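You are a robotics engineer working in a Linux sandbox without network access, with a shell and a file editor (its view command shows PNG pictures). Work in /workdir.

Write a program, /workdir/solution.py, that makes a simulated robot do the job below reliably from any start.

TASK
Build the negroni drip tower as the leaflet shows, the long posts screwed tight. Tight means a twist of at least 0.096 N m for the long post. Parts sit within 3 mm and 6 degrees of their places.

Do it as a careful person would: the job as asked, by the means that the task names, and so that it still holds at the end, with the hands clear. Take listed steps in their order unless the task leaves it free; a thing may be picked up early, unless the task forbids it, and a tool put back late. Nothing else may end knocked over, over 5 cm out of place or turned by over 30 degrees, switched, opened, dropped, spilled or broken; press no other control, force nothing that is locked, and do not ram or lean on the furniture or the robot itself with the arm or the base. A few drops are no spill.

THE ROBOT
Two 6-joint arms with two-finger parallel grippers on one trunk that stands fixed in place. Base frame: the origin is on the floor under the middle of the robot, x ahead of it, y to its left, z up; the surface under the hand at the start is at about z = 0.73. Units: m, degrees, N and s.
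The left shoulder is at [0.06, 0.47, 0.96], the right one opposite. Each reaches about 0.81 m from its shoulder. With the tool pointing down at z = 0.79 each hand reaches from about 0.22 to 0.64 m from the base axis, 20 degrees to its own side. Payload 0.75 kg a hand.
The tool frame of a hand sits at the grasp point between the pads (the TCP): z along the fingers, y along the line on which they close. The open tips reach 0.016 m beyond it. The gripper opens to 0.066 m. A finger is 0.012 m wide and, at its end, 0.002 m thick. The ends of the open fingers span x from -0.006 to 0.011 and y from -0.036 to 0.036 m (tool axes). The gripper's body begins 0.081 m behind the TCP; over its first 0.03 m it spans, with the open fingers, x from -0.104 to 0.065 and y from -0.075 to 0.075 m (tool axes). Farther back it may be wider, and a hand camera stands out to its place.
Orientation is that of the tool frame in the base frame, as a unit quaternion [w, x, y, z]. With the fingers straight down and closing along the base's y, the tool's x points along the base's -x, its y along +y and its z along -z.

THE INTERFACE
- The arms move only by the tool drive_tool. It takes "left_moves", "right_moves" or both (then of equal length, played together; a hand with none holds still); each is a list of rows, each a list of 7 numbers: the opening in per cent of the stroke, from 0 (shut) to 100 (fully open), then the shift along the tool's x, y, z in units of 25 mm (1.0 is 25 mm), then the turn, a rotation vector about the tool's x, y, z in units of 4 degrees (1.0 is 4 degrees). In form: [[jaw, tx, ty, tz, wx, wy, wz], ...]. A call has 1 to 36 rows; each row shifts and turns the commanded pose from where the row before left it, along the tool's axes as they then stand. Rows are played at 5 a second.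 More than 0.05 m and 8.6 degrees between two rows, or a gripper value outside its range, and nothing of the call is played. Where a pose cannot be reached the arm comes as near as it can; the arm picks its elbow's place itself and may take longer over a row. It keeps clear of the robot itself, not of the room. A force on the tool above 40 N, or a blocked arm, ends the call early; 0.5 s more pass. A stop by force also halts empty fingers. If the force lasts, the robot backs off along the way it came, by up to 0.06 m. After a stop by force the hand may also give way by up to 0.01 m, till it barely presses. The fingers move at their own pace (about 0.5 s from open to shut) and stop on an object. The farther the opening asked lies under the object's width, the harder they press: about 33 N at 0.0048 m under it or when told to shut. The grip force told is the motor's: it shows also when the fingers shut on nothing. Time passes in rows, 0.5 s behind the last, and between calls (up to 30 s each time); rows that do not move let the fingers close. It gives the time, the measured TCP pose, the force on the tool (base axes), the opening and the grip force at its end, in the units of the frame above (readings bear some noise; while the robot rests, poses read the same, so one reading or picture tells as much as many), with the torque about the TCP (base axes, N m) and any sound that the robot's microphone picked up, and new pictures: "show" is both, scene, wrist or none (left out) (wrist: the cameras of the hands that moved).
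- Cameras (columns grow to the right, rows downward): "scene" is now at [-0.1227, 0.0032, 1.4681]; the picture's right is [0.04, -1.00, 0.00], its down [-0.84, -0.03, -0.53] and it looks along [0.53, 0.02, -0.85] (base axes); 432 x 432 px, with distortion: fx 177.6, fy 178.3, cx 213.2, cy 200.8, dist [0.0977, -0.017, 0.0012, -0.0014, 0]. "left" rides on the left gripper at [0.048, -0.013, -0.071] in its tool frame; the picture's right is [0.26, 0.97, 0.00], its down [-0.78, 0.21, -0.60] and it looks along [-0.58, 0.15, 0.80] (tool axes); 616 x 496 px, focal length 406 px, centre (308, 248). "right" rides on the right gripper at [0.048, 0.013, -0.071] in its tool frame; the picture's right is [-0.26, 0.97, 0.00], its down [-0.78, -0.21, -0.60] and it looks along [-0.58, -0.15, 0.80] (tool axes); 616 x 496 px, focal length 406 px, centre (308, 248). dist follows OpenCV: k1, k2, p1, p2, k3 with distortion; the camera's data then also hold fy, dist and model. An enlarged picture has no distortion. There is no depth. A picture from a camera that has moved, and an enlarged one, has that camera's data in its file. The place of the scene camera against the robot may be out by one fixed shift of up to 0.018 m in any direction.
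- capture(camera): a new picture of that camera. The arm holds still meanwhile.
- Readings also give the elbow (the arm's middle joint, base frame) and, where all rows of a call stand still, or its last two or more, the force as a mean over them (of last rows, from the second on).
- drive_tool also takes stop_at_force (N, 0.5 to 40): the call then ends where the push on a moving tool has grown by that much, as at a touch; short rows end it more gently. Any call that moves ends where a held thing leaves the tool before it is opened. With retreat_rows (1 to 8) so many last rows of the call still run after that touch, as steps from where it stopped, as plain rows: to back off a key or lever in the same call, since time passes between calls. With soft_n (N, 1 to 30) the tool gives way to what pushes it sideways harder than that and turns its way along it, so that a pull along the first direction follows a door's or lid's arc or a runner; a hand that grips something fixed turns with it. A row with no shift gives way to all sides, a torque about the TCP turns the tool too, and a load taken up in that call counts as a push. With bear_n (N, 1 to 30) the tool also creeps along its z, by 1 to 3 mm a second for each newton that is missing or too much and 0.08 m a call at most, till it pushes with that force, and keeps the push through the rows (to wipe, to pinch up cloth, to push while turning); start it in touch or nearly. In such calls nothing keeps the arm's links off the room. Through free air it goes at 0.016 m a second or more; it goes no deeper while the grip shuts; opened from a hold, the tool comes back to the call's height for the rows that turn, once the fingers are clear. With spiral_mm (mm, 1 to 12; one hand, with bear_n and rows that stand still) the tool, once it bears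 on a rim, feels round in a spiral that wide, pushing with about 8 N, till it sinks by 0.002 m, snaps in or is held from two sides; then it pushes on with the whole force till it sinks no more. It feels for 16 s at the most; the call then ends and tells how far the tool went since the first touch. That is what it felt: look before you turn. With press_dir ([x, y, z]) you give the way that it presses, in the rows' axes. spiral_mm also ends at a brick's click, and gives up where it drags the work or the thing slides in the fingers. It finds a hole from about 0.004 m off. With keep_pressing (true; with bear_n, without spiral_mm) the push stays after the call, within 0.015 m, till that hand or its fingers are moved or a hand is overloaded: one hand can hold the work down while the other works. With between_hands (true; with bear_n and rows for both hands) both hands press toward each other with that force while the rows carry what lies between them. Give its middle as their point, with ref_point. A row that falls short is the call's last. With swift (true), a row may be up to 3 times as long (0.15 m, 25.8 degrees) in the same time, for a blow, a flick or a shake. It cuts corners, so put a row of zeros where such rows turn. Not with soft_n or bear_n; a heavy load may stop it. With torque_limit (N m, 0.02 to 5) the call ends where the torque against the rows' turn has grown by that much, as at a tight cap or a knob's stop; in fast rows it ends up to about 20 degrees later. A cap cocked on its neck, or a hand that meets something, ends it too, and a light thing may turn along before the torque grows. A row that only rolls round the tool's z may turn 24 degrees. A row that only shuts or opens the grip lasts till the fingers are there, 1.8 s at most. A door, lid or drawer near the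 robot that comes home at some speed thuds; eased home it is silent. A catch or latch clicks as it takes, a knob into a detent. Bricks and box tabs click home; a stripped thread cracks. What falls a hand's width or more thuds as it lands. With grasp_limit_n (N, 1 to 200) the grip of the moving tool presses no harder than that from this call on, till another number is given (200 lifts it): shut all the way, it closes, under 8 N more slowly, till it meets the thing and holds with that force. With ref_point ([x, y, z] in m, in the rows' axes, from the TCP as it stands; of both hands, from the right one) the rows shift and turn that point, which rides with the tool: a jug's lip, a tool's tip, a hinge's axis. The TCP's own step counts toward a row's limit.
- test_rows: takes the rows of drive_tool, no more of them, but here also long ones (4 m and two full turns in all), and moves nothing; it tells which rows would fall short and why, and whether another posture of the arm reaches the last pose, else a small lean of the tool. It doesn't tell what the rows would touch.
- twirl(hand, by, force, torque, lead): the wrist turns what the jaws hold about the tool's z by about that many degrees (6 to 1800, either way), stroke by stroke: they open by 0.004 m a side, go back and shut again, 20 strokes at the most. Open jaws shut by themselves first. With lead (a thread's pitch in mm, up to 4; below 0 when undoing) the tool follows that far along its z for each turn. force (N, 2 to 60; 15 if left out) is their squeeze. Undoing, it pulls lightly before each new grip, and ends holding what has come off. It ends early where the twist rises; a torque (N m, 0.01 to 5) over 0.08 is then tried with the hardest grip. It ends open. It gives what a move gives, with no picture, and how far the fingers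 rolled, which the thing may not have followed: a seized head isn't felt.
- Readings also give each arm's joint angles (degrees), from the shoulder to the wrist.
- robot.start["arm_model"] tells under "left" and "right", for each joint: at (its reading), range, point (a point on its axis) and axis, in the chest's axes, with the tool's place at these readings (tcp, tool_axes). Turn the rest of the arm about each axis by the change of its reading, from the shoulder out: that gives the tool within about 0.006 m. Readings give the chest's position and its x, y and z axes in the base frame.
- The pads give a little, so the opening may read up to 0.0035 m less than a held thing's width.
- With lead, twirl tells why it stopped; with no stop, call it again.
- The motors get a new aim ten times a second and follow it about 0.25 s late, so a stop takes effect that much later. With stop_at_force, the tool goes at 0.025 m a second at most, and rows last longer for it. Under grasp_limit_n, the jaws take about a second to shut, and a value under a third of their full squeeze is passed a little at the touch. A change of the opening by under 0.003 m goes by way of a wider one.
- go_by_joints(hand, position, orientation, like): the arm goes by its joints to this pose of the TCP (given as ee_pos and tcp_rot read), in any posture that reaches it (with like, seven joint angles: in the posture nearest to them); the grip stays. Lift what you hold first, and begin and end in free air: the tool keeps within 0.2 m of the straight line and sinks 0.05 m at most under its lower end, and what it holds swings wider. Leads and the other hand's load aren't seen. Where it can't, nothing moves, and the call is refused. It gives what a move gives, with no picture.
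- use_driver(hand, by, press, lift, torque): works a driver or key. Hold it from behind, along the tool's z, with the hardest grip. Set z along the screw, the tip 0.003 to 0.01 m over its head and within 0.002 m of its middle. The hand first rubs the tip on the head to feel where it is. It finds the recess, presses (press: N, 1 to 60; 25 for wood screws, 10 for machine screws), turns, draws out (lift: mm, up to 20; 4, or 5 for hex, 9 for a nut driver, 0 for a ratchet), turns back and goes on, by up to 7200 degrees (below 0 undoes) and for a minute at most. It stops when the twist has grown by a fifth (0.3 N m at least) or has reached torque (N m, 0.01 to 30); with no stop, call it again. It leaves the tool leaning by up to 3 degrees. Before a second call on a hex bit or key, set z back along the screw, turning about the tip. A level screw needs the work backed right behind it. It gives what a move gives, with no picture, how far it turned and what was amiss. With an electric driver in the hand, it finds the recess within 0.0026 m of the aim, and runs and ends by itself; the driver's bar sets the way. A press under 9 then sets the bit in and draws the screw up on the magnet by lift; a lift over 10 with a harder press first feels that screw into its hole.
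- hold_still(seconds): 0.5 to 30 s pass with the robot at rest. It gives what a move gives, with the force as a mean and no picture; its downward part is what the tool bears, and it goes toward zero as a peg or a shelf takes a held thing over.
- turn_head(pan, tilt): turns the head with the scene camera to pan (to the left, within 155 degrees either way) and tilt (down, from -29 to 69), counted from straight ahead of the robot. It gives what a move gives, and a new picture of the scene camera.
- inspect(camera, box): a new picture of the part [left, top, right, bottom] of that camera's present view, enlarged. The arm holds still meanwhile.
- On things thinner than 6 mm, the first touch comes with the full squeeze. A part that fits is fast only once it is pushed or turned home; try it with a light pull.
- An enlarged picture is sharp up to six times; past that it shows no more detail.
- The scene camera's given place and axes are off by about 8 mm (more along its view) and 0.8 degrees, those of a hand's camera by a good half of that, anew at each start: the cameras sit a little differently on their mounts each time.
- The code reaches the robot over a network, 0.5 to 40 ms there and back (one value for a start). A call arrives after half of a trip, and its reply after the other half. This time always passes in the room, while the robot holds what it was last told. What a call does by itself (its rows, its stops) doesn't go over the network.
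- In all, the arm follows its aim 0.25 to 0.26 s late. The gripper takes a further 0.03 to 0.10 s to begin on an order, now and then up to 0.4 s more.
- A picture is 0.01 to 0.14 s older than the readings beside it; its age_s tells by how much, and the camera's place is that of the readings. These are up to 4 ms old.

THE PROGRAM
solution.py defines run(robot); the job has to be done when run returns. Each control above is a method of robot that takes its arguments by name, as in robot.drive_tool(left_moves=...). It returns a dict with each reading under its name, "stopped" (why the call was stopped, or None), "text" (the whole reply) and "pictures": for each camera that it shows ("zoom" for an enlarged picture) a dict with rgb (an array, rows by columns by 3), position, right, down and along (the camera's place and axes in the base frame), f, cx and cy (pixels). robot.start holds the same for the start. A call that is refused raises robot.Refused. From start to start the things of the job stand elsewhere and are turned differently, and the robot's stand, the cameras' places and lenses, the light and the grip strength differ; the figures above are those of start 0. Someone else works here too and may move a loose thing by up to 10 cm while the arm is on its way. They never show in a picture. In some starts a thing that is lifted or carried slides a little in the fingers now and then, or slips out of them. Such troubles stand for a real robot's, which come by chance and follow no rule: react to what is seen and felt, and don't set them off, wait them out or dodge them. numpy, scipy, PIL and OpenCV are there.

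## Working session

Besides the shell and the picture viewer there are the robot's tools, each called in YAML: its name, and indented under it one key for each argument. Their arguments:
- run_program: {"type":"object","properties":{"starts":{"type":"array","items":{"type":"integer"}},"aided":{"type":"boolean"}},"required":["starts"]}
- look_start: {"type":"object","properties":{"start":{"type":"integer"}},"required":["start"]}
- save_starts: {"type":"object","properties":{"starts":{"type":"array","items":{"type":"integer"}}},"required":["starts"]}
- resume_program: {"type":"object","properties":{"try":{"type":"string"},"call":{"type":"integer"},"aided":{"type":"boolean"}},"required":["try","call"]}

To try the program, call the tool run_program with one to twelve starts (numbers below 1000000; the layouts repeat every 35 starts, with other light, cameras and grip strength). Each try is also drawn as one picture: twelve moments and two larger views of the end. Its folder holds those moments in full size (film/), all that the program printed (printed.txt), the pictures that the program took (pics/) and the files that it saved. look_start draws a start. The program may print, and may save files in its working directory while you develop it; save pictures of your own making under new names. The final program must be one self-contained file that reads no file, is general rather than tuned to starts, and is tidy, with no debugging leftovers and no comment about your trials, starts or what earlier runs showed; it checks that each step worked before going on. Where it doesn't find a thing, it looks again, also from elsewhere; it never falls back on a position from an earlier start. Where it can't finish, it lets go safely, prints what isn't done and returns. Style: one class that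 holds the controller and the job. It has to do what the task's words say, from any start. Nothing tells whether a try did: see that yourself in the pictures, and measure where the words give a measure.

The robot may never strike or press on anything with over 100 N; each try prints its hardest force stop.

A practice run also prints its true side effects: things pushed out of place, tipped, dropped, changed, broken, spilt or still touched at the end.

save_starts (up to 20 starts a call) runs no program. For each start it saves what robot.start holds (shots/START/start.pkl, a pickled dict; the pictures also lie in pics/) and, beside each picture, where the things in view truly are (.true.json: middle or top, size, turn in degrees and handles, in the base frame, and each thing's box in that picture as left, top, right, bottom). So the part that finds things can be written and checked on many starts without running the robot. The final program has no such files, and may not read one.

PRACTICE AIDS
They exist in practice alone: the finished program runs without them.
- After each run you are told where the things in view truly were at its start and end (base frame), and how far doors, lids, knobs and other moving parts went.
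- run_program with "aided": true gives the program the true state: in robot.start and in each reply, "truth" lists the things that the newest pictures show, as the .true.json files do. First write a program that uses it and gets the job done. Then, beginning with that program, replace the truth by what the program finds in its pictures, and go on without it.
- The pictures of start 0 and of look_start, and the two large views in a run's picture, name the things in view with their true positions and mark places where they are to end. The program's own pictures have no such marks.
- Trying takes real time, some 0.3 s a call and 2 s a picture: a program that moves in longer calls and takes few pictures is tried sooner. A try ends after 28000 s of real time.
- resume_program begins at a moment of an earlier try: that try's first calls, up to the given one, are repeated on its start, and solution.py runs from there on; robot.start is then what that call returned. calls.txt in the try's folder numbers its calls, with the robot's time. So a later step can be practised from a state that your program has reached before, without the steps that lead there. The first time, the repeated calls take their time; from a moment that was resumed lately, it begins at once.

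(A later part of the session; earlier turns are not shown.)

```bash
cd /workdir && ls src dev && wc -l src/*.py && cat dev/mk.sh && cat dev/j1.py
```

```text
dev:
c1.py
c2.py
c3.py
cal1.py
cal2.py
cal2b.py
cal3.py
cal4.py
e1.py
e2.py
e3.py
e4.py
ed.py
fake.py
fing.py
fr1.py
fr2.py
fr3.py
grip2.py
hooks.py
j1.py
kin.py
lg.sh
lib.py
lint.py
mk.sh
ov.py
p1.py
p2.py
p3.py
pl.py
plot.py
pnp0.py
prof.py
s1.py
s2.py
s3.py
s4.py
s5.py
s6.py
sheet.py
show3.py
show4.py
t1.py
t2.py
t3.py
t4.py
v1.py
v2.py
v3.py
v4.py
v5.py
v6.py
vis.py
vl.py
x1.py
x10.py
x11.py
x12.py
x2.py
x3.py
x4.py
x5.py
x6.py
x7.py
x8.py
x9.py

src:
a_geometry.py
b_sight.py
c_motion.py
d_hands.py
e_survey.py
f_plans.py
g_job.py
z_run.py
   424 src/a_geometry.py
   415 src/b_sight.py
   195 src/c_motion.py
   280 src/d_hands.py
   332 src/e_survey.py
   125 src/f_plans.py
   294 src/g_job.py
     4 src/z_run.py
  2069 total
#!/bin/bash
# usage: mk.sh main.py  -> solution.py with dev hooks
cd /workdir; cat src/[a-y]_*.py dev/hooks.py dev/$1 > solution.py; python3 -m py_compile solution.py
def run(robot):
    b=Dev(Spy(robot));t0=time.time()
    try: b.build()
    except Exception: say(traceback.format_exc());print(traceback.format_exc()[-400:])
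    finish(b,t0)
```

```bash
cd /workdir && cat src/a_geometry.py src/b_sight.py
```

```text
"""Builds the negroni drip tower.

Lengths are in millimetres and angles in radians unless a name says otherwise.
Poses are 4 x 4 matrices. One Kalman filter holds the errors of the arms and
cameras together with the poses of all things; it is fed by fitting the outlines
of the known shapes to the pictures.
"""
import itertools
from copy import copy
from types import SimpleNamespace as Record

import cv2
import numpy as np
from scipy.linalg import block_diag
from scipy.spatial import ConvexHull
from scipy.spatial.transform import Rotation

DEG = np.pi / 180
TABLE = 730.0
SIDE = {"left": -1, "right": 1}
OTHER = {"left": "right", "right": "left"}
UP = np.array([0.0, 0.0, 1.0])
WORKSPACE = np.array([*itertools.product((190, 820), (-690, 560), (TABLE, TABLE + 60)), (880, 0, TABLE + 280)])
EDGE, BRIGHT_LINE, DARK_LINE = range(3)
LINE_WIDTH, CLOSE_UP, TILE = 1.5, 2.3, 0.22
BACK, LIFT, HOVER = 58.0, 36.0, 22.0
IN_HAND = [0.3 * DEG, 1.0 * DEG, 0.3 * DEG, 0.8, 0.25, 0.8]
SLID = [0.6 * DEG, 11 * DEG, 0.6 * DEG, 3.0, 0.3, 3.5]
JITTER = [0.06 * DEG] * 3 + [0.2] * 3
MODEL_ERROR = [0.1 * DEG] * 3 + [0.12] * 3


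# ---------------------------------------------------------------- geometry

def pose(rotation=np.eye(3), position=(0, 0, 0)):
    result = np.eye(4)
    result[:3, :3], result[:3, 3] = rotation, position
    return result


def shift(x=0.0, y=0.0, z=0.0):
    return pose(position=(x, y, z))


def turn(axis, angle):
    """A rotation about the x, y or z axis (0, 1, 2)."""
    i, j = (axis + 1) % 3, (axis + 2) % 3
    result = np.eye(4)
    result[i, i] = result[j, j] = np.cos(angle)
    result[j, i] = np.sin(angle)
    result[i, j] = -result[j, i]
    return result


def nudge(vector):
    """The pose given by a rotation vector and a shift."""
    return pose(cv2.Rodrigues(np.asarray(vector[:3], float))[0], vector[3:])


def inverse(frame):
    return pose(frame[:3, :3].T, -frame[:3, :3].T @ frame[:3, 3])


def apply(frame, points):
    return np.asarray(points) @ frame[:3, :3].T + frame[:3, 3]


def adjoint(frame):
    """Turns a small nudge in this frame's axes into a twist of the world."""
    rotation, (x, y, z) = frame[:3, :3], frame[:3, 3]
    result = np.zeros((6, 6))
    result[:3, :3] = result[3:, 3:] = rotation
    result[3:, :3] = np.array([[0, -z, y], [z, 0, -x], [-y, x, 0]]) @ rotation
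    return result


def rotation_between(a, b):
    """The rotation vector, in world axes, that takes pose a to pose b."""
    return Rotation.from_matrix(b[:3, :3] @ a[:3, :3].T).as_rotvec()


def between(a, b, part):
    step = Rotation.from_rotvec(rotation_between(a, b) * part).as_matrix()
    return pose(step @ a[:3, :3], a[:3, 3] + part * (b[:3, 3] - a[:3, 3]))


def norm(vectors):
    return np.linalg.norm(vectors, axis=-1)


def unit(vectors):
    return vectors / np.maximum(norm(vectors), 1e-9)[..., None]


def wrap(angle, period=2 * np.pi):
    return (angle + period / 2) % period - period / 2


def yaw_of(frame):
    return np.arctan2(frame[1, 0], frame[0, 0])


def tilt_of(frame):
    return np.arccos(np.clip(frame[2, 2], -1, 1))


def cloud(points):
    """Points with the ball that holds them."""
    centre = (points.min(0) + points.max(0)) / 2
    return Record(points=points, centre=centre, radius=norm(points - centre).max())


def hull(points):
    """A convex body: its corners, their ball and its bounding planes."""
    points = np.array(points, float)
    outside = ConvexHull(points)
    body = cloud(points[outside.vertices])
    body.planes = np.unique(outside.equations.round(4), axis=0)
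    return body


def surround(clouds):
    return Record(clouds=clouds, centres=np.array([c.centre for c in clouds]), radii=np.array([c.radius for c in clouds]))


def body_gaps(body, frame, around):
    """Distances from a convex body at this pose to the clouds near it; the first is the least."""
    near = norm(around.centres - apply(frame, body.centre)) < around.radii + body.radius + 60
    normals = body.planes[:, :3] @ frame[:3, :3].T
    limits = (body.planes[:, 3] - normals @ frame[:3, 3])[:, None]
    return sorted((normals @ around.clouds[n].points.T + limits).max(0).min() for n in np.flatnonzero(near)) or [99.0]


def cuboid(xs, ys, zs):
    return hull(list(itertools.product(xs, ys, zs)))


# ---------------------------------------------------------------- the arms

REACH = 199.7
SHOULDER = {hand: shift(60, -470 * side, 960) for hand, side in SIDE.items()}
JOINT_LOW = np.array([-100, -95, 24, -115, 14, -168]) * DEG
JOINT_HIGH = np.array([100, 68, 165, 115, 120, 168]) * DEG
PARKED = np.array([-5, -21, 114, 0, 87, 0]) * DEG
LEVERS = np.array([520, 520, 400, 150, 210, 100])
OPEN = 66.0
PAD_X, PAD_TIP = 3.5, 16.0
FINGERS = [hull([(x, side * y, z) for z, xs, ys in ((16, (-2, 9), (0, 2)), (-35, (-10.5, 23), (0, 19)),
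                                                    (-81, (-17, 30), (0, 38))) for x in xs for y in ys])
           for side in (-1, 1)]
HAND = [cuboid((-30, 32), (-75, 75), (-114, -81)), cuboid((-104, -30), (-25, 25), (-140, -81)),
        cuboid((32, 65), (-28, 28), (-100, -69)), cuboid((-32, 32), (-38, 38), (-215, -114))]
FOREARM = cuboid((-32, 32), (-42, 42), (-25, 325))
UPPER_ARM = cuboid((-35, 90), (-50, 50), (0, 335))
PLATE_FRONT, PLATE_TOP = 180.0, 835.0
PLATE = cuboid((-100, PLATE_FRONT), (-600, 600), (790, PLATE_TOP))
CAMERA_ON_HAND = {hand: turn(2, side * 14.85 * DEG) @ shift(49.7, 0, -71) @ turn(1, -36.64 * DEG) @ turn(2, np.pi / 2)
                  for hand, side in SIDE.items()}


def links(hand, q):
    """The frames behind each of the six joints; the last is the tool's."""
    side = SIDE[hand]
    steps = (SHOULDER[hand] @ turn(2, side * q[0]), turn(1, q[1]), shift(60, 0, 300) @ turn(1, q[2]),
             shift(z=300) @ turn(2, side * q[3]), turn(1, q[4]), shift(z=REACH) @ turn(2, side * q[5]))
    return list(itertools.accumulate(steps, np.matmul))


def joints_for(hand, tool):
    """Joint angles, elbow up, that come as near to this tool pose as the arm's length allows."""
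    side = SIDE[hand]
    wrist = tool[:3, 3] - REACH * tool[:3, 2] - SHOULDER[hand][:3, 3]
    upper, lower, crank = np.hypot(60, 300), 300.0, np.arctan2(60, 300)
    bend = np.arccos(np.clip((wrist @ wrist - upper ** 2 - lower ** 2) / (2 * upper * lower), -1, 1))
    bearing = np.arctan2(wrist[1], wrist[0])
    line = np.arctan2(np.hypot(wrist[0], wrist[1]), wrist[2])
    shoulder = line - np.arctan2(lower * np.sin(bend), upper + lower * np.cos(bend)) - crank
    rest = (turn(2, bearing) @ turn(1, shoulder + bend + crank)).T @ tool
    return np.array([side * bearing, shoulder, bend + crank, side * np.arctan2(rest[1, 2], rest[0, 2]),
                     np.arccos(np.clip(rest[2, 2], -1, 1)), side * np.arctan2(rest[2, 1], -rest[2, 0])])


def from_shoulder(hand, points):
    """The level distance and the bearing of points from an arm's shoulder."""
    x, y, _ = (points - SHOULDER[hand][:3, 3]).T
    return np.hypot(x, y), np.arctan2(y, x)


def joint_lag(q):
    """How far each joint comes to rest from its command after moving down (first row) or up."""
    reach = 306 * np.sin(q[1] + 0.2) + 300 * np.sin(q[1] + q[2]) + 50 * np.sin(q[1] + q[2] + q[4])
    return np.array([[0.12, 0.0043 * reach - 0.15, 0.95, 0.24, 0.3, 0.08],
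                     [-0.13, 0.0006 * reach - 0.03, 0.03, -0.2, -0.24, -0.1]]) * DEG


def joint_room(q):
    """How far the nearest joint is from the end of its usable range."""
    return min((q - JOINT_LOW).min(), (JOINT_HIGH - q).min())


# ---------------------------------------------------------------- shapes

GRID = 0.25


def turned(profile, creases=(), bands=(), rims=(), frame=np.eye(4)):
    """A solid of revolution with its visible circles (radius, height).

    Glass has painted bands, and rims that show from afar as dark lines on the near side or all round.
    """
    profile = np.array(profile, float)
    radius, height = profile.max(0)
    section = np.vstack([profile, profile[::-1] * (-1, 1)])
    filled = np.zeros((int((height + 16) / GRID), int((radius + 16) / GRID)), np.uint8)
    cv2.fillPoly(filled, [np.round((section + 8) / GRID).astype(np.int32)], 1)
    field = (cv2.distanceTransform(1 - filled, cv2.DIST_L2, 3) - cv2.distanceTransform(filled, cv2.DIST_L2, 3)) * GRID
    return Record(round=True, profile=profile, creases=creases, bands=bands, rims=rims, field=field, frame=frame)


def board(length, width, height, holes=(), frame=np.eye(4)):
    """A box lying along x, with holes (x, radius, chamfer) along its middle line."""
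    return Record(round=False, size=np.array([length, width, height], float), holes=holes, bands=(), frame=frame)


def ring(radius, height, step, x=0.0):
    angles = np.linspace(0, 2 * np.pi, max(10, int(2 * np.pi * radius / step)), endpoint=False)
    cos, sin = np.cos(angles), np.sin(angles)
    return np.c_[x + radius * cos, radius * sin, 0 * cos + height], np.c_[-sin, cos, 0 * cos]


def stroke(start, end, step):
    start, end = np.array(start, float), np.array(end, float)
    count = max(1, int(norm(end - start) / step))
    parts = (np.arange(count)[:, None] + 0.5) / count
    return start + parts * (end - start), np.tile(unit(end - start), (count, 1))


def turned_edges(piece, eye, step, close):
    """Yields points, tangents and the look of the piece's edges, as seen from the eye."""
    profile, glass = piece.profile, bool(piece.bands)
    normals = unit(np.diff(profile, axis=0)[:, ::-1] * (1, -1))
    distance, bearing = np.hypot(eye[0], eye[1]), np.arctan2(eye[1], eye[0])

    def facing(normal, points):
        outward = unit(points * (1, 1, 0))
        return ((normal[0] * outward + normal[1] * UP) * unit(eye - points)).sum(1)

    def near_side(radius, height, whole=False):
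        points, tangents = ring(radius, height, step)
        near = (facing((1, 0), points) > 0) | whole
        return points[near], tangents[near]

    side_on = eye[2] - profile[:, 1].max() / 2 < 0.45 * distance
    for radius, height in piece.bands:
        for depth in (0, 2) if close else (1.0 if side_on else 0.5,):
            yield *near_side(radius, height - depth), EDGE if close else BRIGHT_LINE
    for radius, height, whole in piece.rims if not close else ():
        yield *near_side(radius, height, whole and not side_on), DARK_LINE
    for radius, height in piece.creases if close or not glass else ():
        yield *ring(radius, height, step), EDGE
    for k, ((r0, z0), (r1, z1), normal) in enumerate(zip(profile, profile[1:], normals)):
        if r0 > 0 and not glass and (r0, z0) not in piece.creases:
            points, tangents = ring(r0, z0, step)
            outline = facing(normals[k - 1], points) * facing(normal, points) < 0
            yield points[outline], tangents[outline], EDGE
        if normal[0] > 0.3 and z1 - z0 > 2.5 and (not glass or side_on or close and z1 > 25):
            cosine = (r0 - normal[1] / normal[0] * (eye[2] - z0)) / max(distance, 1e-6)
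            spacing = step * (1.5 if glass and not side_on else 0.7)
            for angle in bearing + np.arccos(cosine) * np.array([-1, 1]) if abs(cosine) < 1 else ():
                cos, sin = np.cos(angle), np.sin(angle)
                yield *stroke((r0 * cos, r0 * sin, z0), (r1 * cos, r1 * sin, z1), spacing), EDGE


def board_edges(piece, eye, step, close):
    length, width, height = piece.size
    corners = np.array([(1, 1), (-1, 1), (-1, -1), (1, -1)]) * (length / 2, width / 2)
    seen = [eye[1] > width / 2, eye[0] < -length / 2, eye[1] < -width / 2, eye[0] > length / 2]
    for k in range(4):
        a, b = corners[k], corners[(k + 1) % 4]
        yield *stroke((*a, height), (*b, height), step * min(1, 1.5 * norm(b - a) / length)), EDGE
        if seen[k]:
            yield *stroke((*a, 0), (*b, 0), 2 * step), EDGE
        if seen[k] != seen[k - 1]:
            yield *stroke((*a, 0), (*a, height), step), EDGE
    for x, radius, chamfer in piece.holes if eye[2] > height else ():
        yield *ring(radius + chamfer, height, step * (1.6 if radius > 15 else 0.5 if close else 0.7), x), EDGE


def distance_to(piece, points):
    """Signed distance from points (in the piece's frame) to the piece; only small values are exact."""
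    if piece.round:
        rows, columns = piece.field.shape
        row = np.clip((points[..., 2] + 8) / GRID + 0.5, 0, rows - 1).astype(int)
        column = np.minimum((np.hypot(points[..., 0], points[..., 1]) + 8) / GRID + 0.5, columns - 1).astype(int)
        return piece.field[row, column]
    result = (np.abs(points - (0, 0, piece.size[2] / 2)) - piece.size / 2).max(-1)
    for x, radius, _ in piece.holes:
        result = np.maximum(result, radius - np.hypot(points[..., 0] - x, points[..., 1]))
    return result


def skin(piece, step=5.0):
    """Points spread over the piece's outside."""
    if piece.round:
        top = int(piece.profile[:, 1].argmax()) + 2
        outer = piece.profile[:top]
        levels = [a + t * (b - a) for a, b in zip(outer, outer[1:])
                  for t in np.linspace(0, 1, int(norm(b - a) / step) + 1, endpoint=False)] + [outer[-1]]
        points = np.vstack([ring(radius, height, step)[0] for radius, height in levels])
    else:
        spacing = step * (1.4 if piece.size.max() < 260 else 3)
        axes = [np.linspace(0, 1, int(size / spacing) + 2) for size in piece.size]
        grid = np.array(list(itertools.product(*axes)))
        points = (grid[((grid == 0) | (grid == 1)).any(1)] - (0.5, 0.5, 0)) * piece.size
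    return apply(piece.frame, points)


def shape(material, *pieces, grip=None):
    """A thing's shape. Grip is (width, lowest height for the fingertips, top of the gripped band)."""
    result, first = cloud(np.vstack([skin(piece) for piece in pieces])), pieces[0]
    result.pieces, result.grip, result.height = pieces, grip, result.points[:, 2].max()
    result.material, result.round, result.glass = material, first.round, material == "glass"
    result.size_error = 0.2 / (grip[0] if grip else 2 * result.radius)
    local = apply(inverse(first.frame), result.points)
    face = result.points if first.round else result.points[(local[:, 2] > first.size[2] - 0.1)
                                                           & (distance_to(first, local - UP) < 0)]
    if material == "steel":
        face = np.vstack([ring(radius, result.height - sunk, 4)[0] for radius, sunk in ((24, 0), (9, 7), (4, 7))])
    if material == "paper":
        face = face[face[:, 2] < 60]
    result.level = face[:, 2].mean()
    result.inside = (face + 0.15 * (face.mean(0) - face))[np.random.default_rng(0).permutation(len(face))[:60]]
    result.body = hull(np.vstack([ring(1.05 * r, z, 99)[0] for r, z in first.profile]) if first.round else result.points)
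    return result


def leanings(profile):
    """The tilts at which a turned thing can lie: those of the long edges of its section's hull."""
    section = np.vstack([profile, profile * (-1, 1)])
    corners = section[ConvexHull(section).vertices]
    edges = np.roll(corners, -1, axis=0) - corners
< truncated lines 342-589 >
...Adds to the uncertainty of a thing's pose."""
        thing = self.things[name]
        pivot = apply(thing.frame, thing.shape.centre) if pivot is None else pivot
        ways = adjoint(inverse(thing.frame) @ shift(*pivot)) * deviations
        self.covariance[np.ix_(thing.index, thing.index)] += ways @ ways.T

    def saved(self):
        return self.mean.copy(), self.covariance.copy(), {name: copy(thing) for name, thing in self.things.items()}

    def restore(self, state):
        self.mean, self.covariance = state[0].copy(), state[1].copy()
        for name, thing in state[2].items():
            vars(self.things[name]).update(vars(thing))

    def locate(self, name):
        """The true pose of a hand's tool or of a thing, and how it twists with the unknowns."""
        change = np.zeros((6, len(self.mean)))
        if name is None:
            return np.eye(4), change
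        if name in SIDE:
            return self.locate_tool(name, self.arms[name].q)
        thing = self.things[name]
        parent, change = self.locate(thing.parent)
        change[:, thing.index] = adjoint(parent @ thing.frame)
        return parent @ thing.frame @ nudge(self.mean[thing.index]), change

    def stand_error(self, hand):
        """The small motion by which a whole arm sits off its given place."""
        return SHOULDER[hand] @ nudge(self.mean[self.arms[hand].stand]) @ inverse(SHOULDER[hand])

    def locate_tool(self, hand, q):
        arm, side, stand = self.arms[hand], SIDE[hand], self.stand_error(hand)
        frames = [stand @ frame for frame in links(hand, q + self.mean[arm.offsets])]
        change = np.zeros((6, len(self.mean)))
        for index, frame, axis in zip(arm.offsets, frames, (2, 1, 1, 2, 1, 2)):
            change[:, index] = adjoint(frame)[:, axis] * (side if axis == 2 else 1)
        change[:, arm.stand] = adjoint(SHOULDER[hand])
        change[:, arm.jitter] = adjoint(frames[-1])
        return frames[-1] @ nudge(self.mean[arm.jitter]), change

    def where(self, name):
        return self.locate(name)[0]

    def locate_camera(self, camera, q=None):
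        if camera == "scene":
            nominal, change, index = self.scene.given, self.locate(None)[1], self.scene.mount
        else:
            tool, change = self.locate_tool(camera, self.arms[camera].q if q is None else q)
            nominal, index = tool @ CAMERA_ON_HAND[camera], self.arms[camera].mount
        change[:, index] = adjoint(nominal)
        return nominal @ nudge(self.mean[index]), change

    def take(self, reply):
        """Takes over the readings of a reply, and gives views of its pictures."""
        for hand, arm in self.arms.items():
            if hand + "_ee_pos" in reply:
                rotation = Rotation.from_quat(np.roll(reply[hand + "_tcp_rot"], -1)).as_matrix()
                arm.read = pose(rotation, 1000 * np.array(reply[hand + "_ee_pos"]))
                arm.q = joints_for(hand, arm.read)
                arm.gap, arm.squeeze = 1000 * reply[hand + "_finger_gap"], reply[hand + "_finger_force"]
                arm.force, arm.torque = np.array(reply[hand + "_force"]), np.array(reply[hand + "_torque"])
        return {camera: self.view_of(camera, picture) for camera, picture in reply.get("pictures", {}).items()
                if camera != "zoom"}

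    def view_of(self, camera, picture):
        axes = Rotation.from_matrix(np.array([picture[key] for key in ("right", "down", "along")]).T).as_matrix()
        if camera == "scene":
            self.scene.given = pose(axes, 1000 * np.array(picture["position"]))
        else:
            arm = self.arms[camera]
            arm.read = pose(axes @ CAMERA_ON_HAND[camera][:3, :3].T, arm.read[:3, 3])
            arm.q = joints_for(camera, arm.read)
        return Record(camera=camera, rgb=picture["rgb"], image=colours(picture["rgb"]), f=picture["f"],
                      centre=np.array([picture["cx"], picture["cy"]]) - 0.5)

    # ------------------------------------------------------------ fitting shapes to pictures

    def bodies(self, hand, q=None, gap=None):
        """The convex bodies of an arm with their frames: fingers, hand, forearm, upper arm."""
        arm = self.arms[hand]
        q, gap = arm.q if q is None else q, arm.gap if gap is None else gap
        stand = self.stand_error(hand)
        frames = [stand @ frame for frame in links(hand, q + self.mean[arm.offsets])]
        tool = frames[-1]
        return ([(finger, tool @ shift(y=side * gap / 2)) for finger, side in zip(FINGERS, (-1, 1))]
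                + [(body, tool) for body in HAND] + [(FOREARM, frames[3] @ shift(z=-300)), (UPPER_ARM, frames[1])])

    def screened(self, eye, points, name):
        """Which points of a thing lie behind the thing itself, and which behind other things."""
        by_itself, by_others = np.zeros(len(points), bool), behind(PLATE, eye, points, 3.0)
        rays = unit(eye - points)
        for other, thing in self.things.items():
            if thing.shape.glass or thing.lost and other != name:
                continue
            frame, result = self.where(other), by_itself if other == name else by_others
            offset = apply(frame, thing.shape.centre) - points
            nearest = (offset * rays).sum(1)
            radius = thing.shape.radius + 1
            close = ~result & (nearest > -radius) & (norm(offset - nearest[:, None] * rays) < radius)
            if close.any():
                first = np.maximum(nearest[close] - radius, 0.9 if other == name else 3.0)
                depths = first[:, None] + np.linspace(0, 1, 56) ** 1.3 * (nearest[close] + radius - first)[:, None]
                probes = points[close, None] + depths[..., None] * rays[close, None]
                for piece in thing.shape.pieces:
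                    inside = distance_to(piece, apply(inverse(frame @ piece.frame), probes)).min(1)
                    result[close] |= inside < (-0.4 if other == name else 0.4)
        return by_itself, by_others

    def hidden(self, view, eye, points, name):
        """The same, with the arms among the other things."""
        by_itself, by_others = self.screened(eye, points, name)
        for hand in SIDE:
            own = hand == view.camera
            for body, frame in self.bodies(hand)[:2 if own else None]:
                back = inverse(frame)
                by_others |= behind(body, apply(back, eye), apply(back, points), 1.0 if own else 3.0)
        return by_itself, by_others

    def in_view(self, view, name):
        shape = self.things[name].shape
        camera = self.locate_camera(view.camera)[0]
        local = apply(inverse(camera) @ self.where(name), shape.points[::7])
        pixels = project(view, np.eye(4), local)
        return ((pixels > 0) & (pixels < view.image.shape[1::-1]) & (local[:, 2:] > 20)).all(1).sum() > 2

    def outline(self, view, name, occlusion=True):
        """Points on the visible edges of a thing, in its own frame, with their tangents."""
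        thing, camera = self.things[name], self.locate_camera(view.camera)[0]
        frame, eye = self.where(name), camera[:3, 3]
        scale = view.f / norm(apply(frame, thing.shape.centre) - eye)
        step = max(3.0 / scale, thing.shape.radius / 28, 1.2)
        parts = []
        for piece in thing.shape.pieces:
            edges = turned_edges if piece.round else board_edges
            for points, tangents, look in edges(piece, apply(inverse(frame @ piece.frame), eye), step, scale > CLOSE_UP):
                parts.append(np.c_[apply(piece.frame, points), tangents @ piece.frame[:3, :3].T,
                                   np.full(len(points), look)])
        parts, share = np.vstack(parts), 1.0
        if occlusion:
            world = apply(frame, parts[:, :3])
            pixels = project(view, camera, world)
            keep = (pixels > 3).all(1) & (pixels < np.array(view.image.shape[1::-1]) - 4).all(1)
            by_itself, by_others = self.hidden(view, eye, world, name)
            keep &= ((world - eye) @ camera[:3, 2] > 20) & ~by_itself & ~by_others
            parts, share = parts[keep], keep.sum() / max((~by_itself).sum(), 1)
        return Record(name=name, points=parts[:, :3], tangents=parts[:, 3:6], looks=parts[:, 6].astype(int),
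                      scale=scale, share=share)

    def trace(self, view, outline):
        """An outline's pixels and normals, their motion with a nudge of the thing, and that nudge's unknowns."""
        camera, camera_change = self.locate_camera(view.camera)
        frame, change = self.locate(outline.name)
        relative = inverse(camera) @ frame
        local = apply(relative, outline.points)
        lens = np.zeros((len(local), 2, 3))
        lens[:, 0, 0] = lens[:, 1, 1] = 1
        lens[:, :, 2] = -local[:, :2] / local[:, 2:]
        lens = lens * (view.f / local[:, 2])[:, None, None] @ relative[:3, :3]
        tangents = unit(np.einsum("nij,nj->ni", lens, outline.tangents))
        arms = outline.points - self.things[outline.name].shape.centre
        motion = np.concatenate([np.cross(arms[:, None], lens), lens], axis=2)
        centre = frame @ shift(*self.things[outline.name].shape.centre)
        return Record(pixels=local[:, :2] / local[:, 2:] * view.f + view.centre, normals=tangents[:, ::-1] * (1, -1),
                      motion=motion, change=adjoint(inverse(centre)) @ (change - camera_change),
                      eye=apply(inverse(centre), camera[:3, 3]))

    def search(self, view, outlines, most):
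        """Moves the estimate, within its uncertainty and so many pixels, to where the outlines best meet the picture's edges."""
        traces = [self.trace(view, outline) for outline in outlines]
        change = np.vstack([trace.change for trace in traces])
        variances, ways = np.linalg.eigh(change @ self.covariance @ change.T)
        ways = ways[:, variances > 1e-12] / np.sqrt(variances[variances > 1e-12])
        states = self.covariance @ change.T @ ways
        stride = 1 + sum(len(outline.points) for outline in outlines) // 400
        moves = np.vstack([trace.motion @ (trace.change @ states) for trace in traces])[::stride]
        pixels = np.vstack([trace.pixels for trace in traces])[::stride]
        planes = np.concatenate([map_index(trace.normals, outline.looks)
                                 for trace, outline in zip(traces, outlines)])[::stride]
        _, sizes, axes = np.linalg.svd(moves.reshape(-1, moves.shape[2]) / np.sqrt(len(moves)), full_matrices=False)
        if sizes[0] < 0.7:
            return
        axes, sizes = axes[sizes > 0.3], sizes[sizes > 0.3]
        axes, sizes = axes * np.minimum(most / sizes, 1)[:, None], np.minimum(sizes, most)
        moves, states = (moves @ axes.T).astype(np.float32), states @ axes.T
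        margin = 3.5 * norm(sizes) + 20
        low = np.maximum(pixels.min(0) - margin, 0).astype(int)
        high = np.minimum(pixels.max(0) + margin, view.image.shape[1::-1]).astype(int)
        maps = edge_maps(view.image[low[1]:high[1], low[0]:high[0]], min(outlines[0].scale, CLOSE_UP), planes.max() // 8 + 1)
        radius = 2.0 ** np.clip(np.round(np.log2(sizes[0] / 5)), 0, 3)
        guesses = self.random.normal(size=(int(np.clip(400 * sizes[0], 1000, 9000)), len(sizes))) * 1.25
        guesses[0] = 0
        while radius >= 1:
            field = np.pad(spread(maps, radius), ((0, 0), (1, 1), (1, 1)))
            for reach in (1.0, 0.6, 0.35):
                at = (pixels - low + 1.5).astype(np.float32) + np.tensordot(guesses.astype(np.float32), moves, (1, 2))
                at = np.clip(at, 0, high - low + 1).astype(np.int32)
                scores = field[planes, at[..., 1], at[..., 0]].mean(1) - 0.003 * (guesses ** 2).sum(1)
                best = guesses[np.argsort(-scores)[:int(20 * radius)]]
                steps = self.random.normal(size=(900, len(sizes))) * np.minimum(reach * radius * 1.3 / sizes, 0.7)
                guesses = np.vstack([best, best[self.random.integers(len(best), size=900)] + steps])
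            radius /= 2
        self.mean = self.mean + states @ best[0]

    def refine(self, view, outlines, prior, window):
        """One step of the filter from the edges near the outlines. Gives the covariance and each one's support."""
        changes, weights, pulls, support = [], [], [], {}
        for outline in outlines:
            trace = self.trace(view, outline)
            offsets, strength = find_edges(view.image, trace.pixels, trace.normals, outline.looks,
                                           outline.scale, window + int(outline.scale / 3))
            tolerance = max(0.3 * window, 0.25 * outline.scale)
            weight = np.clip((strength - 0.025) / 0.05, 0, 1) / (1 + (offsets / tolerance) ** 2) ** 2
            support[outline.name] = np.mean((strength > 0.04) & (np.abs(offsets) < max(1.1, 0.45 * outline.scale)))
            weight *= min(1.0, 80 / len(weight)) / max(0.6, 0.2 * outline.scale) ** 2
            rows = np.einsum("ni,nij->nj", trace.normals, trace.motion)
            information = rows.T @ (rows * weight[:, None])
            depth_error = np.r_[0, 0, 0, trace.eye * self.things[outline.name].shape.size_error]
            floor = np.linalg.inv(np.eye(6) + information @ (np.diag(np.square(MODEL_ERROR)) + np.outer(depth_error, depth_error)))
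            changes.append(trace.change)
            weights.append(floor @ information)
            pulls.append(floor @ rows.T @ (weight * offsets))
        change, weight = np.vstack(changes), block_diag(*weights)
        gain = self.covariance @ change.T @ np.linalg.inv(np.eye(len(change))
                                                          + weight @ change @ self.covariance @ change.T)
        self.mean = prior + gain @ (np.concatenate(pulls) + weight @ change @ (self.mean - prior))
        covariance = self.covariance - gain @ weight @ change @ self.covariance
        return (covariance + covariance.T) / 2, support

    def observe(self, view, names, least=0.42, most=99.0):
        """Fits things to a view together. Gives their support: None where too little of them can be seen."""
        prior = self.mean.copy()

        def outlines_of(names):
            outlines = (self.outline(view, name) for name in names if self.in_view(view, name))
            return [outline for outline in outlines if len(outline.points) >= 22]

        outlines = outlines_of(names)
        result = dict.fromkeys(names)
        if outlines:
            self.search(view, outlines, most)
            outlines = outlines_of(names)
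        while outlines:
            for window in (3, 3, 2, 2):
                covariance, support = self.refine(view, outlines, prior, window)
            result.update(support)
            if min(support.values()) >= least:
                self.covariance = covariance
                return result
            outlines = [outline for outline in outlines if support[outline.name] >= least]
        self.mean = prior
        return result
```

```bash
cd /workdir && sed -n 338,424p src/a_geometry.py && sed -n 1,170p src/b_sight.py
```

```text
    """The tilts at which a turned thing can lie: those of the long edges of its section's hull."""
    section = np.vstack([profile, profile * (-1, 1)])
    corners = section[ConvexHull(section).vertices]
    edges = np.roll(corners, -1, axis=0) - corners
    return sorted(np.arctan2(dz, dr) for dr, dz in edges if dz >= 0 and np.hypot(dr, dz) > 12 and (dz > 0 or dr < 0))


def resting(form, tilt, yaw):
    """The pose of a thing that rests on the plane z = 0 with its middle over the origin."""
    frame = turn(2, yaw) @ turn(1, -tilt)
    return shift(*-apply(frame, form.centre)[:2], -apply(frame, form.points)[:, 2].min()) @ frame


# Ranges of brightness and of the two colour differences, counted from those of the table.
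MATERIALS = {
    "table": [((-1.2, -0.14, -0.14), (0.5, 0.12, 0.12))],
    "paper": [((0.05, 0.2, -0.1), (1.2, 0.45, 0.14))],
    "china": [((0.35, 0.2, -0.12), (1.5, 0.42, 0.12))],
    "steel": [((-0.25, 0.3, -0.05), (0.55, 0.5, 0.18)), ((-0.35, 0.92, 0.55), (0.4, 1.5, 1.2))],
    "pale wood": [((-0.05, 0.55, 0.38), (0.7, 0.76, 0.7))],
    "dark wood": [((-1.3, 0.68, 0.25), (-0.08, 1.02, 0.7))],
    "brass": [((-1.3, 0.2, 0.65), (0.2, 0.75, 1.7)), ((-1.6, 0.75, 1.0), (0.0, 1.4, 1.9))],
    "copper": [((-1.8, 0.9, 0.55), (-0.3, 2.4, 1.2))],
}

SPAN = 66.0
SHAPES = {
    "base": shape("dark wood", board(200, 120, 26, [(-SPAN, 4.2, 0.6), (0, 28, 0.5), (SPAN, 4.2, 0.6)])),
    "dark shelf": shape("dark wood", board(168, 54, 10, [(-SPAN, 5.5, 0.7), (0, 18, 0.7), (SPAN, 5.5, 0.7)]),
                        grip=(54, -3, 10)),
    "pale shelf": shape("pale wood", board(168, 54, 10, [(-SPAN, 5.5, 0.7), (0, 7, 0.7), (SPAN, 5.5, 0.7)]),
                        grip=(54, -3, 10)),
    "long post": shape("dark wood", turned(
        [(0, 0), (4, 0), (4, 12), (10.3, 12), (10.3, 124), (5, 124), (5, 147.5), (3, 150), (0, 150)],
        [(10.3, 12), (10.3, 124), (3, 150)]), grip=(20.6, 88, 124)),
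    "short post": shape("dark wood", turned(
        [(0, 16), (5, 16), (5, 0), (10.3, 0), (10.3, 76), (5, 76), (5, 95.5), (3, 98), (0, 98)],
        [(10.3, 0), (10.3, 17), (10.3, 76), (3, 98)]), grip=(20.6, 24, 60)),
    "finial": shape("brass", turned(
        [(0, 13), (5, 13), (5, 0), (9, 0), (9, 19.5), (6.7, 24), (3, 26), (0, 26)], [(9, 0)]), grip=(18, 4, 19.5)),
    "funnel": shape("copper", turned(
        [(0, 0), (8, 0), (8, 16), (15.5, 16), (15.5, 31.5), (15, 32), (12.5, 32), (12.5, 20), (5, 18), (5, 5), (0, 5)],
        [(15.5, 31.5), (12.5, 32), (5, 18)]), grip=(31, 18, 31.5)),
    "basket": shape("steel", turned(
        [(0, 0), (20, 0), (20, 27), (23.7, 27), (23.7, 36.5), (23.2, 37), (17.5, 37), (16, 35.5), (16, 28), (0, 28)],
        [(23.7, 36.5), (17.5, 37)]), grip=(47.4, 29.5, 36.5)),
    "spreader": shape("china", turned(
        [(0, 0), (15.5, 0), (15.5, 6), (23.5, 6), (23.5, 14), (22.5, 15), (0, 15)], [(23.5, 14)]), grip=(47, 8, 14)),
    "valve": shape("brass", turned(
        [(0, 0), (6.5, 0), (6.5, 20), (14.7, 20), (14.7, 42.3), (14, 43), (12.5, 43), (10.5, 41), (10.5, 30), (0, 30)],
        [(14.7, 42.3), (10.5, 41)]), turned(
        [(0, 0), (2, 0), (2, 7), (4.3, 7), (4.3, 10.3), (0, 10.3)], [(4.3, 10.3)],
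        frame=shift(14.5, 0, 24) @ turn(1, np.pi / 2)), grip=(29.4, 30, 42)),
    "lid": shape("dark wood", turned(
        [(0, 0), (23.5, 0), (23.5, 6), (27.7, 6), (27.7, 11), (26.7, 12), (7, 12), (7, 24.5), (5.5, 26), (0, 26)],
        [(27.7, 11), (7, 12), (7, 24.5)]), grip=(14, 14.5, 24.5)),
    "flask": shape("glass", turned(
        [(0, 0), (27, 0), (27, 40), (24, 48), (12, 56), (12, 66), (9, 66), (0, 60)], [(12, 66), (9.5, 66)],
        [(27.2, 17.6), (27.2, 27.6), (27.2, 37.6)], [(10.5, 66, True)]), grip=(54, 16, 40)),
    "chamber": shape("glass", turned(
        [(0, 0), (17.5, 0), (17.5, 21), (24, 21), (24, 57), (21, 57), (21, 22), (0, 22)], [(24, 57), (21, 57)],
        [(24.2, 34.5), (24.2, 46.5)], [(22.5, 57, True), (23.5, 23, False), (17, 23, True)]), grip=(48, 33, 57)),
    "reservoir": shape("glass", turned(
        [(0, 0), (10, 0), (10, 13), (27, 24), (27, 61), (24, 61), (24, 25), (0, 15)], [(27, 61), (24, 61)],
        [(27.2, 34.5), (27.2, 43.5), (27.2, 52.5)], [(25.5, 61, True), (26.5, 25, False)]), grip=(54, 34, 61)),
    "rack": shape("pale wood", board(230, 60, 22)),
    "long block": shape("pale wood", board(240, 70, 28, [(-85, 8.5, 0), (-10, 18, 0), (75, 10.5, 0)])),
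    "small block": shape("pale wood", board(60, 60, 28, [(0, 8, 0)])),
    "shelf rest": shape("pale wood", *(board(14, 168, 14, frame=shift(x)) for x in (-40, 40)), board(66, 14, 8)),
    "leaflet": shape("paper", board(424, 304, 4, frame=turn(0, 60 * DEG) @ shift(y=152))),
}

# The leaflet's steps: each part with its seat on the base (x, z), and how deep it goes in.
SEATS = {"long post 1": (-SPAN, 20, 6), "long post 2": (SPAN, 20, 6), "flask": (0, 20, 6), "funnel": (0, 70, 16),
         "dark shelf": (0, 138, 26), "chamber": (0, 127, 21), "basket": (0, 157, 27), "spreader": (0, 188, 6),
         "short post 1": (-SPAN, 148, 16), "short post 2": (SPAN, 148, 16), "pale shelf": (0, 224, 22),
         "finial 1": (-SPAN, 234, 12), "finial 2": (SPAN, 234, 12), "valve": (0, 215, 19), "reservoir": (0, 244, 13),
         "lid": (0, 297.5, 7)}
SCREWED_HOME, RAIL, RECESS = 14.0, 14.0, 20.0
STROKE, TIGHT = 300 * DEG, 0.14
AWKWARD, MOST_TROUBLES = 15.0, 14
SHELVES = ("dark shelf", "pale shelf")
RACKED = {"long post 1": (-90, 10), "long post 2": (-30, 10), "short post 1": (30, 22), "short post 2": (90, 22)}
SHAPES["full rack"] = shape("pale wood", *SHAPES["rack"].pieces, *(
    Record(**vars(SHAPES[name[:-2]].pieces[0]) | {"frame": shift(x, 0, z)}) for name, (x, z) in RACKED.items()))
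FIXTURES = ("leaflet", "rack", "shelf rest", "long block", "small block")
TIPPY, ON_VALVE = ("reservoir", "valve", "funnel"), ("reservoir", "lid")


# ---------------------------------------------------------------- pictures

def project(view, camera, points):
    local = (points - camera[:3, 3]) @ camera[:3, :3]
    return local[..., :2] / np.maximum(local[..., 2:], 1.0) * view.f + view.centre


def colours(rgb):
    """Logarithmic brightness, two colour differences and the blue channel, lightly smoothed."""
    log = cv2.GaussianBlur(np.log(rgb.astype(np.float32) + 12), (0, 0), 0.8)
    red, green, blue = cv2.split(log)
    return cv2.merge([(red + green + blue) / 3, 1.8 * (red - green), 1.2 * ((red + green) / 2 - blue), blue])


def sample(image, pixels, mode=cv2.INTER_LINEAR):
    pixels = pixels.astype(np.float32)
    return cv2.remap(image, pixels[..., 0], pixels[..., 1], mode, borderMode=cv2.BORDER_REPLICATE)


def edge_maps(image, scale, looks):
    """For each look and each of eight directions, how clearly such an edge or line crosses each pixel."""
    dx, dy = (cv2.Sobel(image[..., :3], cv2.CV_32F, *order, scale=0.25) for order in ((1, 0), (0, 1)))
    xx, xy, yy = (dx * dx).sum(2), (dx * dy).sum(2), (dy * dy).sum(2)
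    blue, reach = cv2.GaussianBlur(image[..., 3], (0, 0), 0.5), LINE_WIDTH * scale / 2 + 1.6
    maps = []
    for look in range(looks):
        planes = []
        for angle in np.arange(8) * np.pi / 8:
            cos, sin = np.cos(angle), np.sin(angle)
            if look == EDGE:
                planes.append(np.sqrt(np.maximum(xx * cos * cos + 2 * xy * cos * sin + yy * sin * sin, 0)))
            else:
                line = blue if look == BRIGHT_LINE else -blue
                sides = [cv2.warpAffine(line, np.float32([[1, 0, way * cos], [0, 1, way * sin]]), line.shape[::-1],
                                        borderMode=cv2.BORDER_REPLICATE) for way in (-reach, reach)]
                planes.append(line - np.maximum(*sides))
        maps += [np.maximum(planes[k] - 0.7 * np.maximum(planes[k - 4], 0), 0) for k in range(8)]
    return [(m * m / (m * m + 0.07 ** 2)).astype(np.float32) for m in maps]


def spread(maps, radius):
    """The maps widened by a radius in pixels, less their local mean so that clutter does not score."""
    result = []
    for plane in maps:
        if radius >= 2:
            plane = cv2.dilate(cv2.blur(plane, (2, 2)), np.ones((int(radius) + 1,) * 2, np.uint8))
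        size = int(6 * radius + 7) | 1
        result.append(cv2.GaussianBlur(plane, (0, 0), 0.6 * radius) - 0.8 * cv2.blur(plane, (size, size)))
    return np.array(result)


def map_index(normals, looks):
    return np.round(np.arctan2(normals[:, 1], normals[:, 0]) / (np.pi / 8)).astype(int) % 8 + 8 * looks


def find_edges(image, pixels, normals, looks, scale, window):
    """For each outline point: the offset along its normal of the likeliest edge, and that edge's strength."""
    flank = int(round(LINE_WIDTH * min(scale, CLOSE_UP) + 3.2))
    offsets = np.arange(-2 * window - flank, 2 * window + flank + 1) / 2
    along = normals[:, ::-1] * (1, -1)
    line = pixels[:, None] + offsets[:, None] * normals[:, None]
    profile = sum(sample(image, line + way * along[:, None]) for way in (-1.4, 0, 1.4)) / 3
    slope = norm(profile[:, flank + 2:2 - flank, :3] - profile[:, flank - 2:-2 - flank, :3])
    blue = cv2.GaussianBlur(profile[..., 3], (7, 1), 1.0) * np.where(looks == DARK_LINE, -1, 1)[:, None]
    ridge = blue[:, flank:-flank] - np.maximum(blue[:, :-2 * flank], blue[:, 2 * flank:])
    noise = np.percentile(slope, 25, axis=1, keepdims=True)
    strength = np.where(looks[:, None] == EDGE, slope, ridge) - np.minimum(noise, 1.5 * np.median(noise)) + 0.012
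    offsets = offsets[flank:-flank]
    peaks = (strength[:, 1:-1] >= strength[:, :-2]) & (strength[:, 1:-1] >= strength[:, 2:])
    merit = peaks * np.minimum(strength[:, 1:-1], 0.25) * np.exp(-(offsets[1:-1] / window) ** 2)
    row, best = np.arange(len(pixels)), merit.argmax(1) + 1
    before, top, after = (strength[row, best + k] for k in (-1, 0, 1))
    fine = np.clip(0.5 * (before - after) / np.minimum(before - 2 * top + after, -1e-6), -1, 1)
    return offsets[best] + fine / 2, top * peaks[row, best - 1]


def behind(body, eye, points, margin):
    """Whether the sight lines from the eye to the points (in the body's frame) pass through the convex body."""
    start = body.planes[:, :3] @ eye + body.planes[:, 3] - margin
    rate = (points - eye) @ body.planes[:, :3].T
    crossing = -start / np.where(np.abs(rate) < 1e-9, 1e-9, rate)
    enter = np.where(rate < 0, crossing, 0).max(1)
    leave = np.where(rate >= 0, crossing, 1).min(1)
    return enter < leave


def material_maps(image):
    """For each material, how well each pixel's colour suits it."""
    pixels = image[::4, ::4, :3].reshape(-1, 3)
    pixels = pixels[pixels[:, 0] > np.percentile(pixels[:, 0], 90) - 1.0]
    greenest = np.median(pixels[pixels[:, 1] <= np.percentile(pixels[:, 1], 15)], axis=0)
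    colour = image[..., :3] - np.median(pixels[norm((pixels - greenest)[:, 1:]) < 0.12], axis=0)
    maps = {name: np.max([np.clip(1 - np.maximum(np.float32(low) - colour, colour - np.float32(high)).max(2) / 0.08, 0, 1)
                          for low, high in ranges], axis=0) for name, ranges in MATERIALS.items()}
    blue = image[..., 3]
    lines = blue - cv2.morphologyEx(blue, cv2.MORPH_OPEN, np.ones((5, 5), np.uint8))
    colourless = (colour[..., 1] < 0.55) & (colour[..., 2] < 0.35)
    maps["glass"] = cv2.dilate(np.clip(lines / 0.05 - 1, 0, 1) * colourless, np.ones((5, 5), np.uint8))
    return maps


class Failure(Exception):
    """A step could not be done."""


class TowerBuilder:
    """Holds the estimate of the world, the arm controller and the job."""

    def __init__(self, robot):
        self.robot = robot
        self.random = np.random.default_rng(0)
        self.mean, self.covariance = np.zeros(0), np.zeros((0, 0))
        self.things, self.arms = {}, {}
        self.scene = Record(mount=self.new_state([1.0 * DEG] * 3 + [11.0] * 3), given=np.eye(4))
        for hand in SIDE:
            self.arms[hand] = Record(
                offsets=self.new_state(np.array([1.2, 0.5, 0.4, 3.8, 2.0, 3.0]) * DEG),
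                stand=self.new_state([0.4 * DEG, 0.4 * DEG, 0, 4.0, 4.0, 2.5]),
                mount=self.new_state([0.35 * DEG] * 3 + [3.5, 3.5, 6.0]), jitter=self.new_state(JITTER),
                exact=False, held=None, jaw=OPEN, bias=np.zeros((2, 6)), way=np.zeros(6, int))
        for name in ("base", *FIXTURES, *SEATS):
            kind = "full rack" if name == "rack" else name.rstrip(" 12")
            self.things[name] = Record(kind=kind, shape=SHAPES[kind], index=self.new_state(np.zeros(6)),
                                       frame=np.eye(4), parent=None, lost=True, hints=[], tight=False, reseated=0)
        self.table_rays = self.site = self.label_side = None
        self.calibrated = False
        self.take(robot.start)
        for arm in self.arms.values():
            arm.command = arm.read

    # ------------------------------------------------------------ the estimate

    def new_state(self, deviations):
        """Adds unknowns to the filter and gives their indices."""
        index = np.arange(len(self.mean), len(self.mean) + len(deviations))
        self.mean = np.pad(self.mean, (0, len(index)))
        self.covariance = np.pad(self.covariance, (0, len(index)))
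        self.forget(index, deviations)
        return index

    def forget(self, index, deviations):
        self.mean[index] = self.covariance[index, :] = self.covariance[:, index] = 0
        self.covariance[index, index] = np.square(deviations)

    def fade(self, index, deviations, kept):
        """Keeps only a part of what is known of these unknowns."""
        self.mean[index] *= kept
        self.covariance[index, :] *= kept
        self.covariance[:, index] *= kept
        self.covariance[index, index] += (1 - kept ** 2) * np.square(deviations)

    def put(self, name, frame, deviations, parent=None, pivot=None):
        """Starts a thing afresh at a pose within its parent: the world (None), a hand or another thing.

        The deviations are turns about the pivot and shifts, both in the parent's axes.
        """
        thing = self.things[name]
        thing.frame, thing.parent, thing.lost = frame, parent, False
        self.forget(thing.index, np.zeros(6))
        self.doubt(name, deviations, pivot)

    def doubt(self, name, deviations, pivot=None):
        """Adds to the uncertainty of a thing's pose."""
        thing = self.things[name]
        pivot = apply(thing.frame, thing.shape.centre) if pivot is None else pivot
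        ways = adjoint(inverse(thing.frame) @ shift(*pivot)) * deviations
        self.covariance[np.ix_(thing.index, thing.index)] += ways @ ways.T
```

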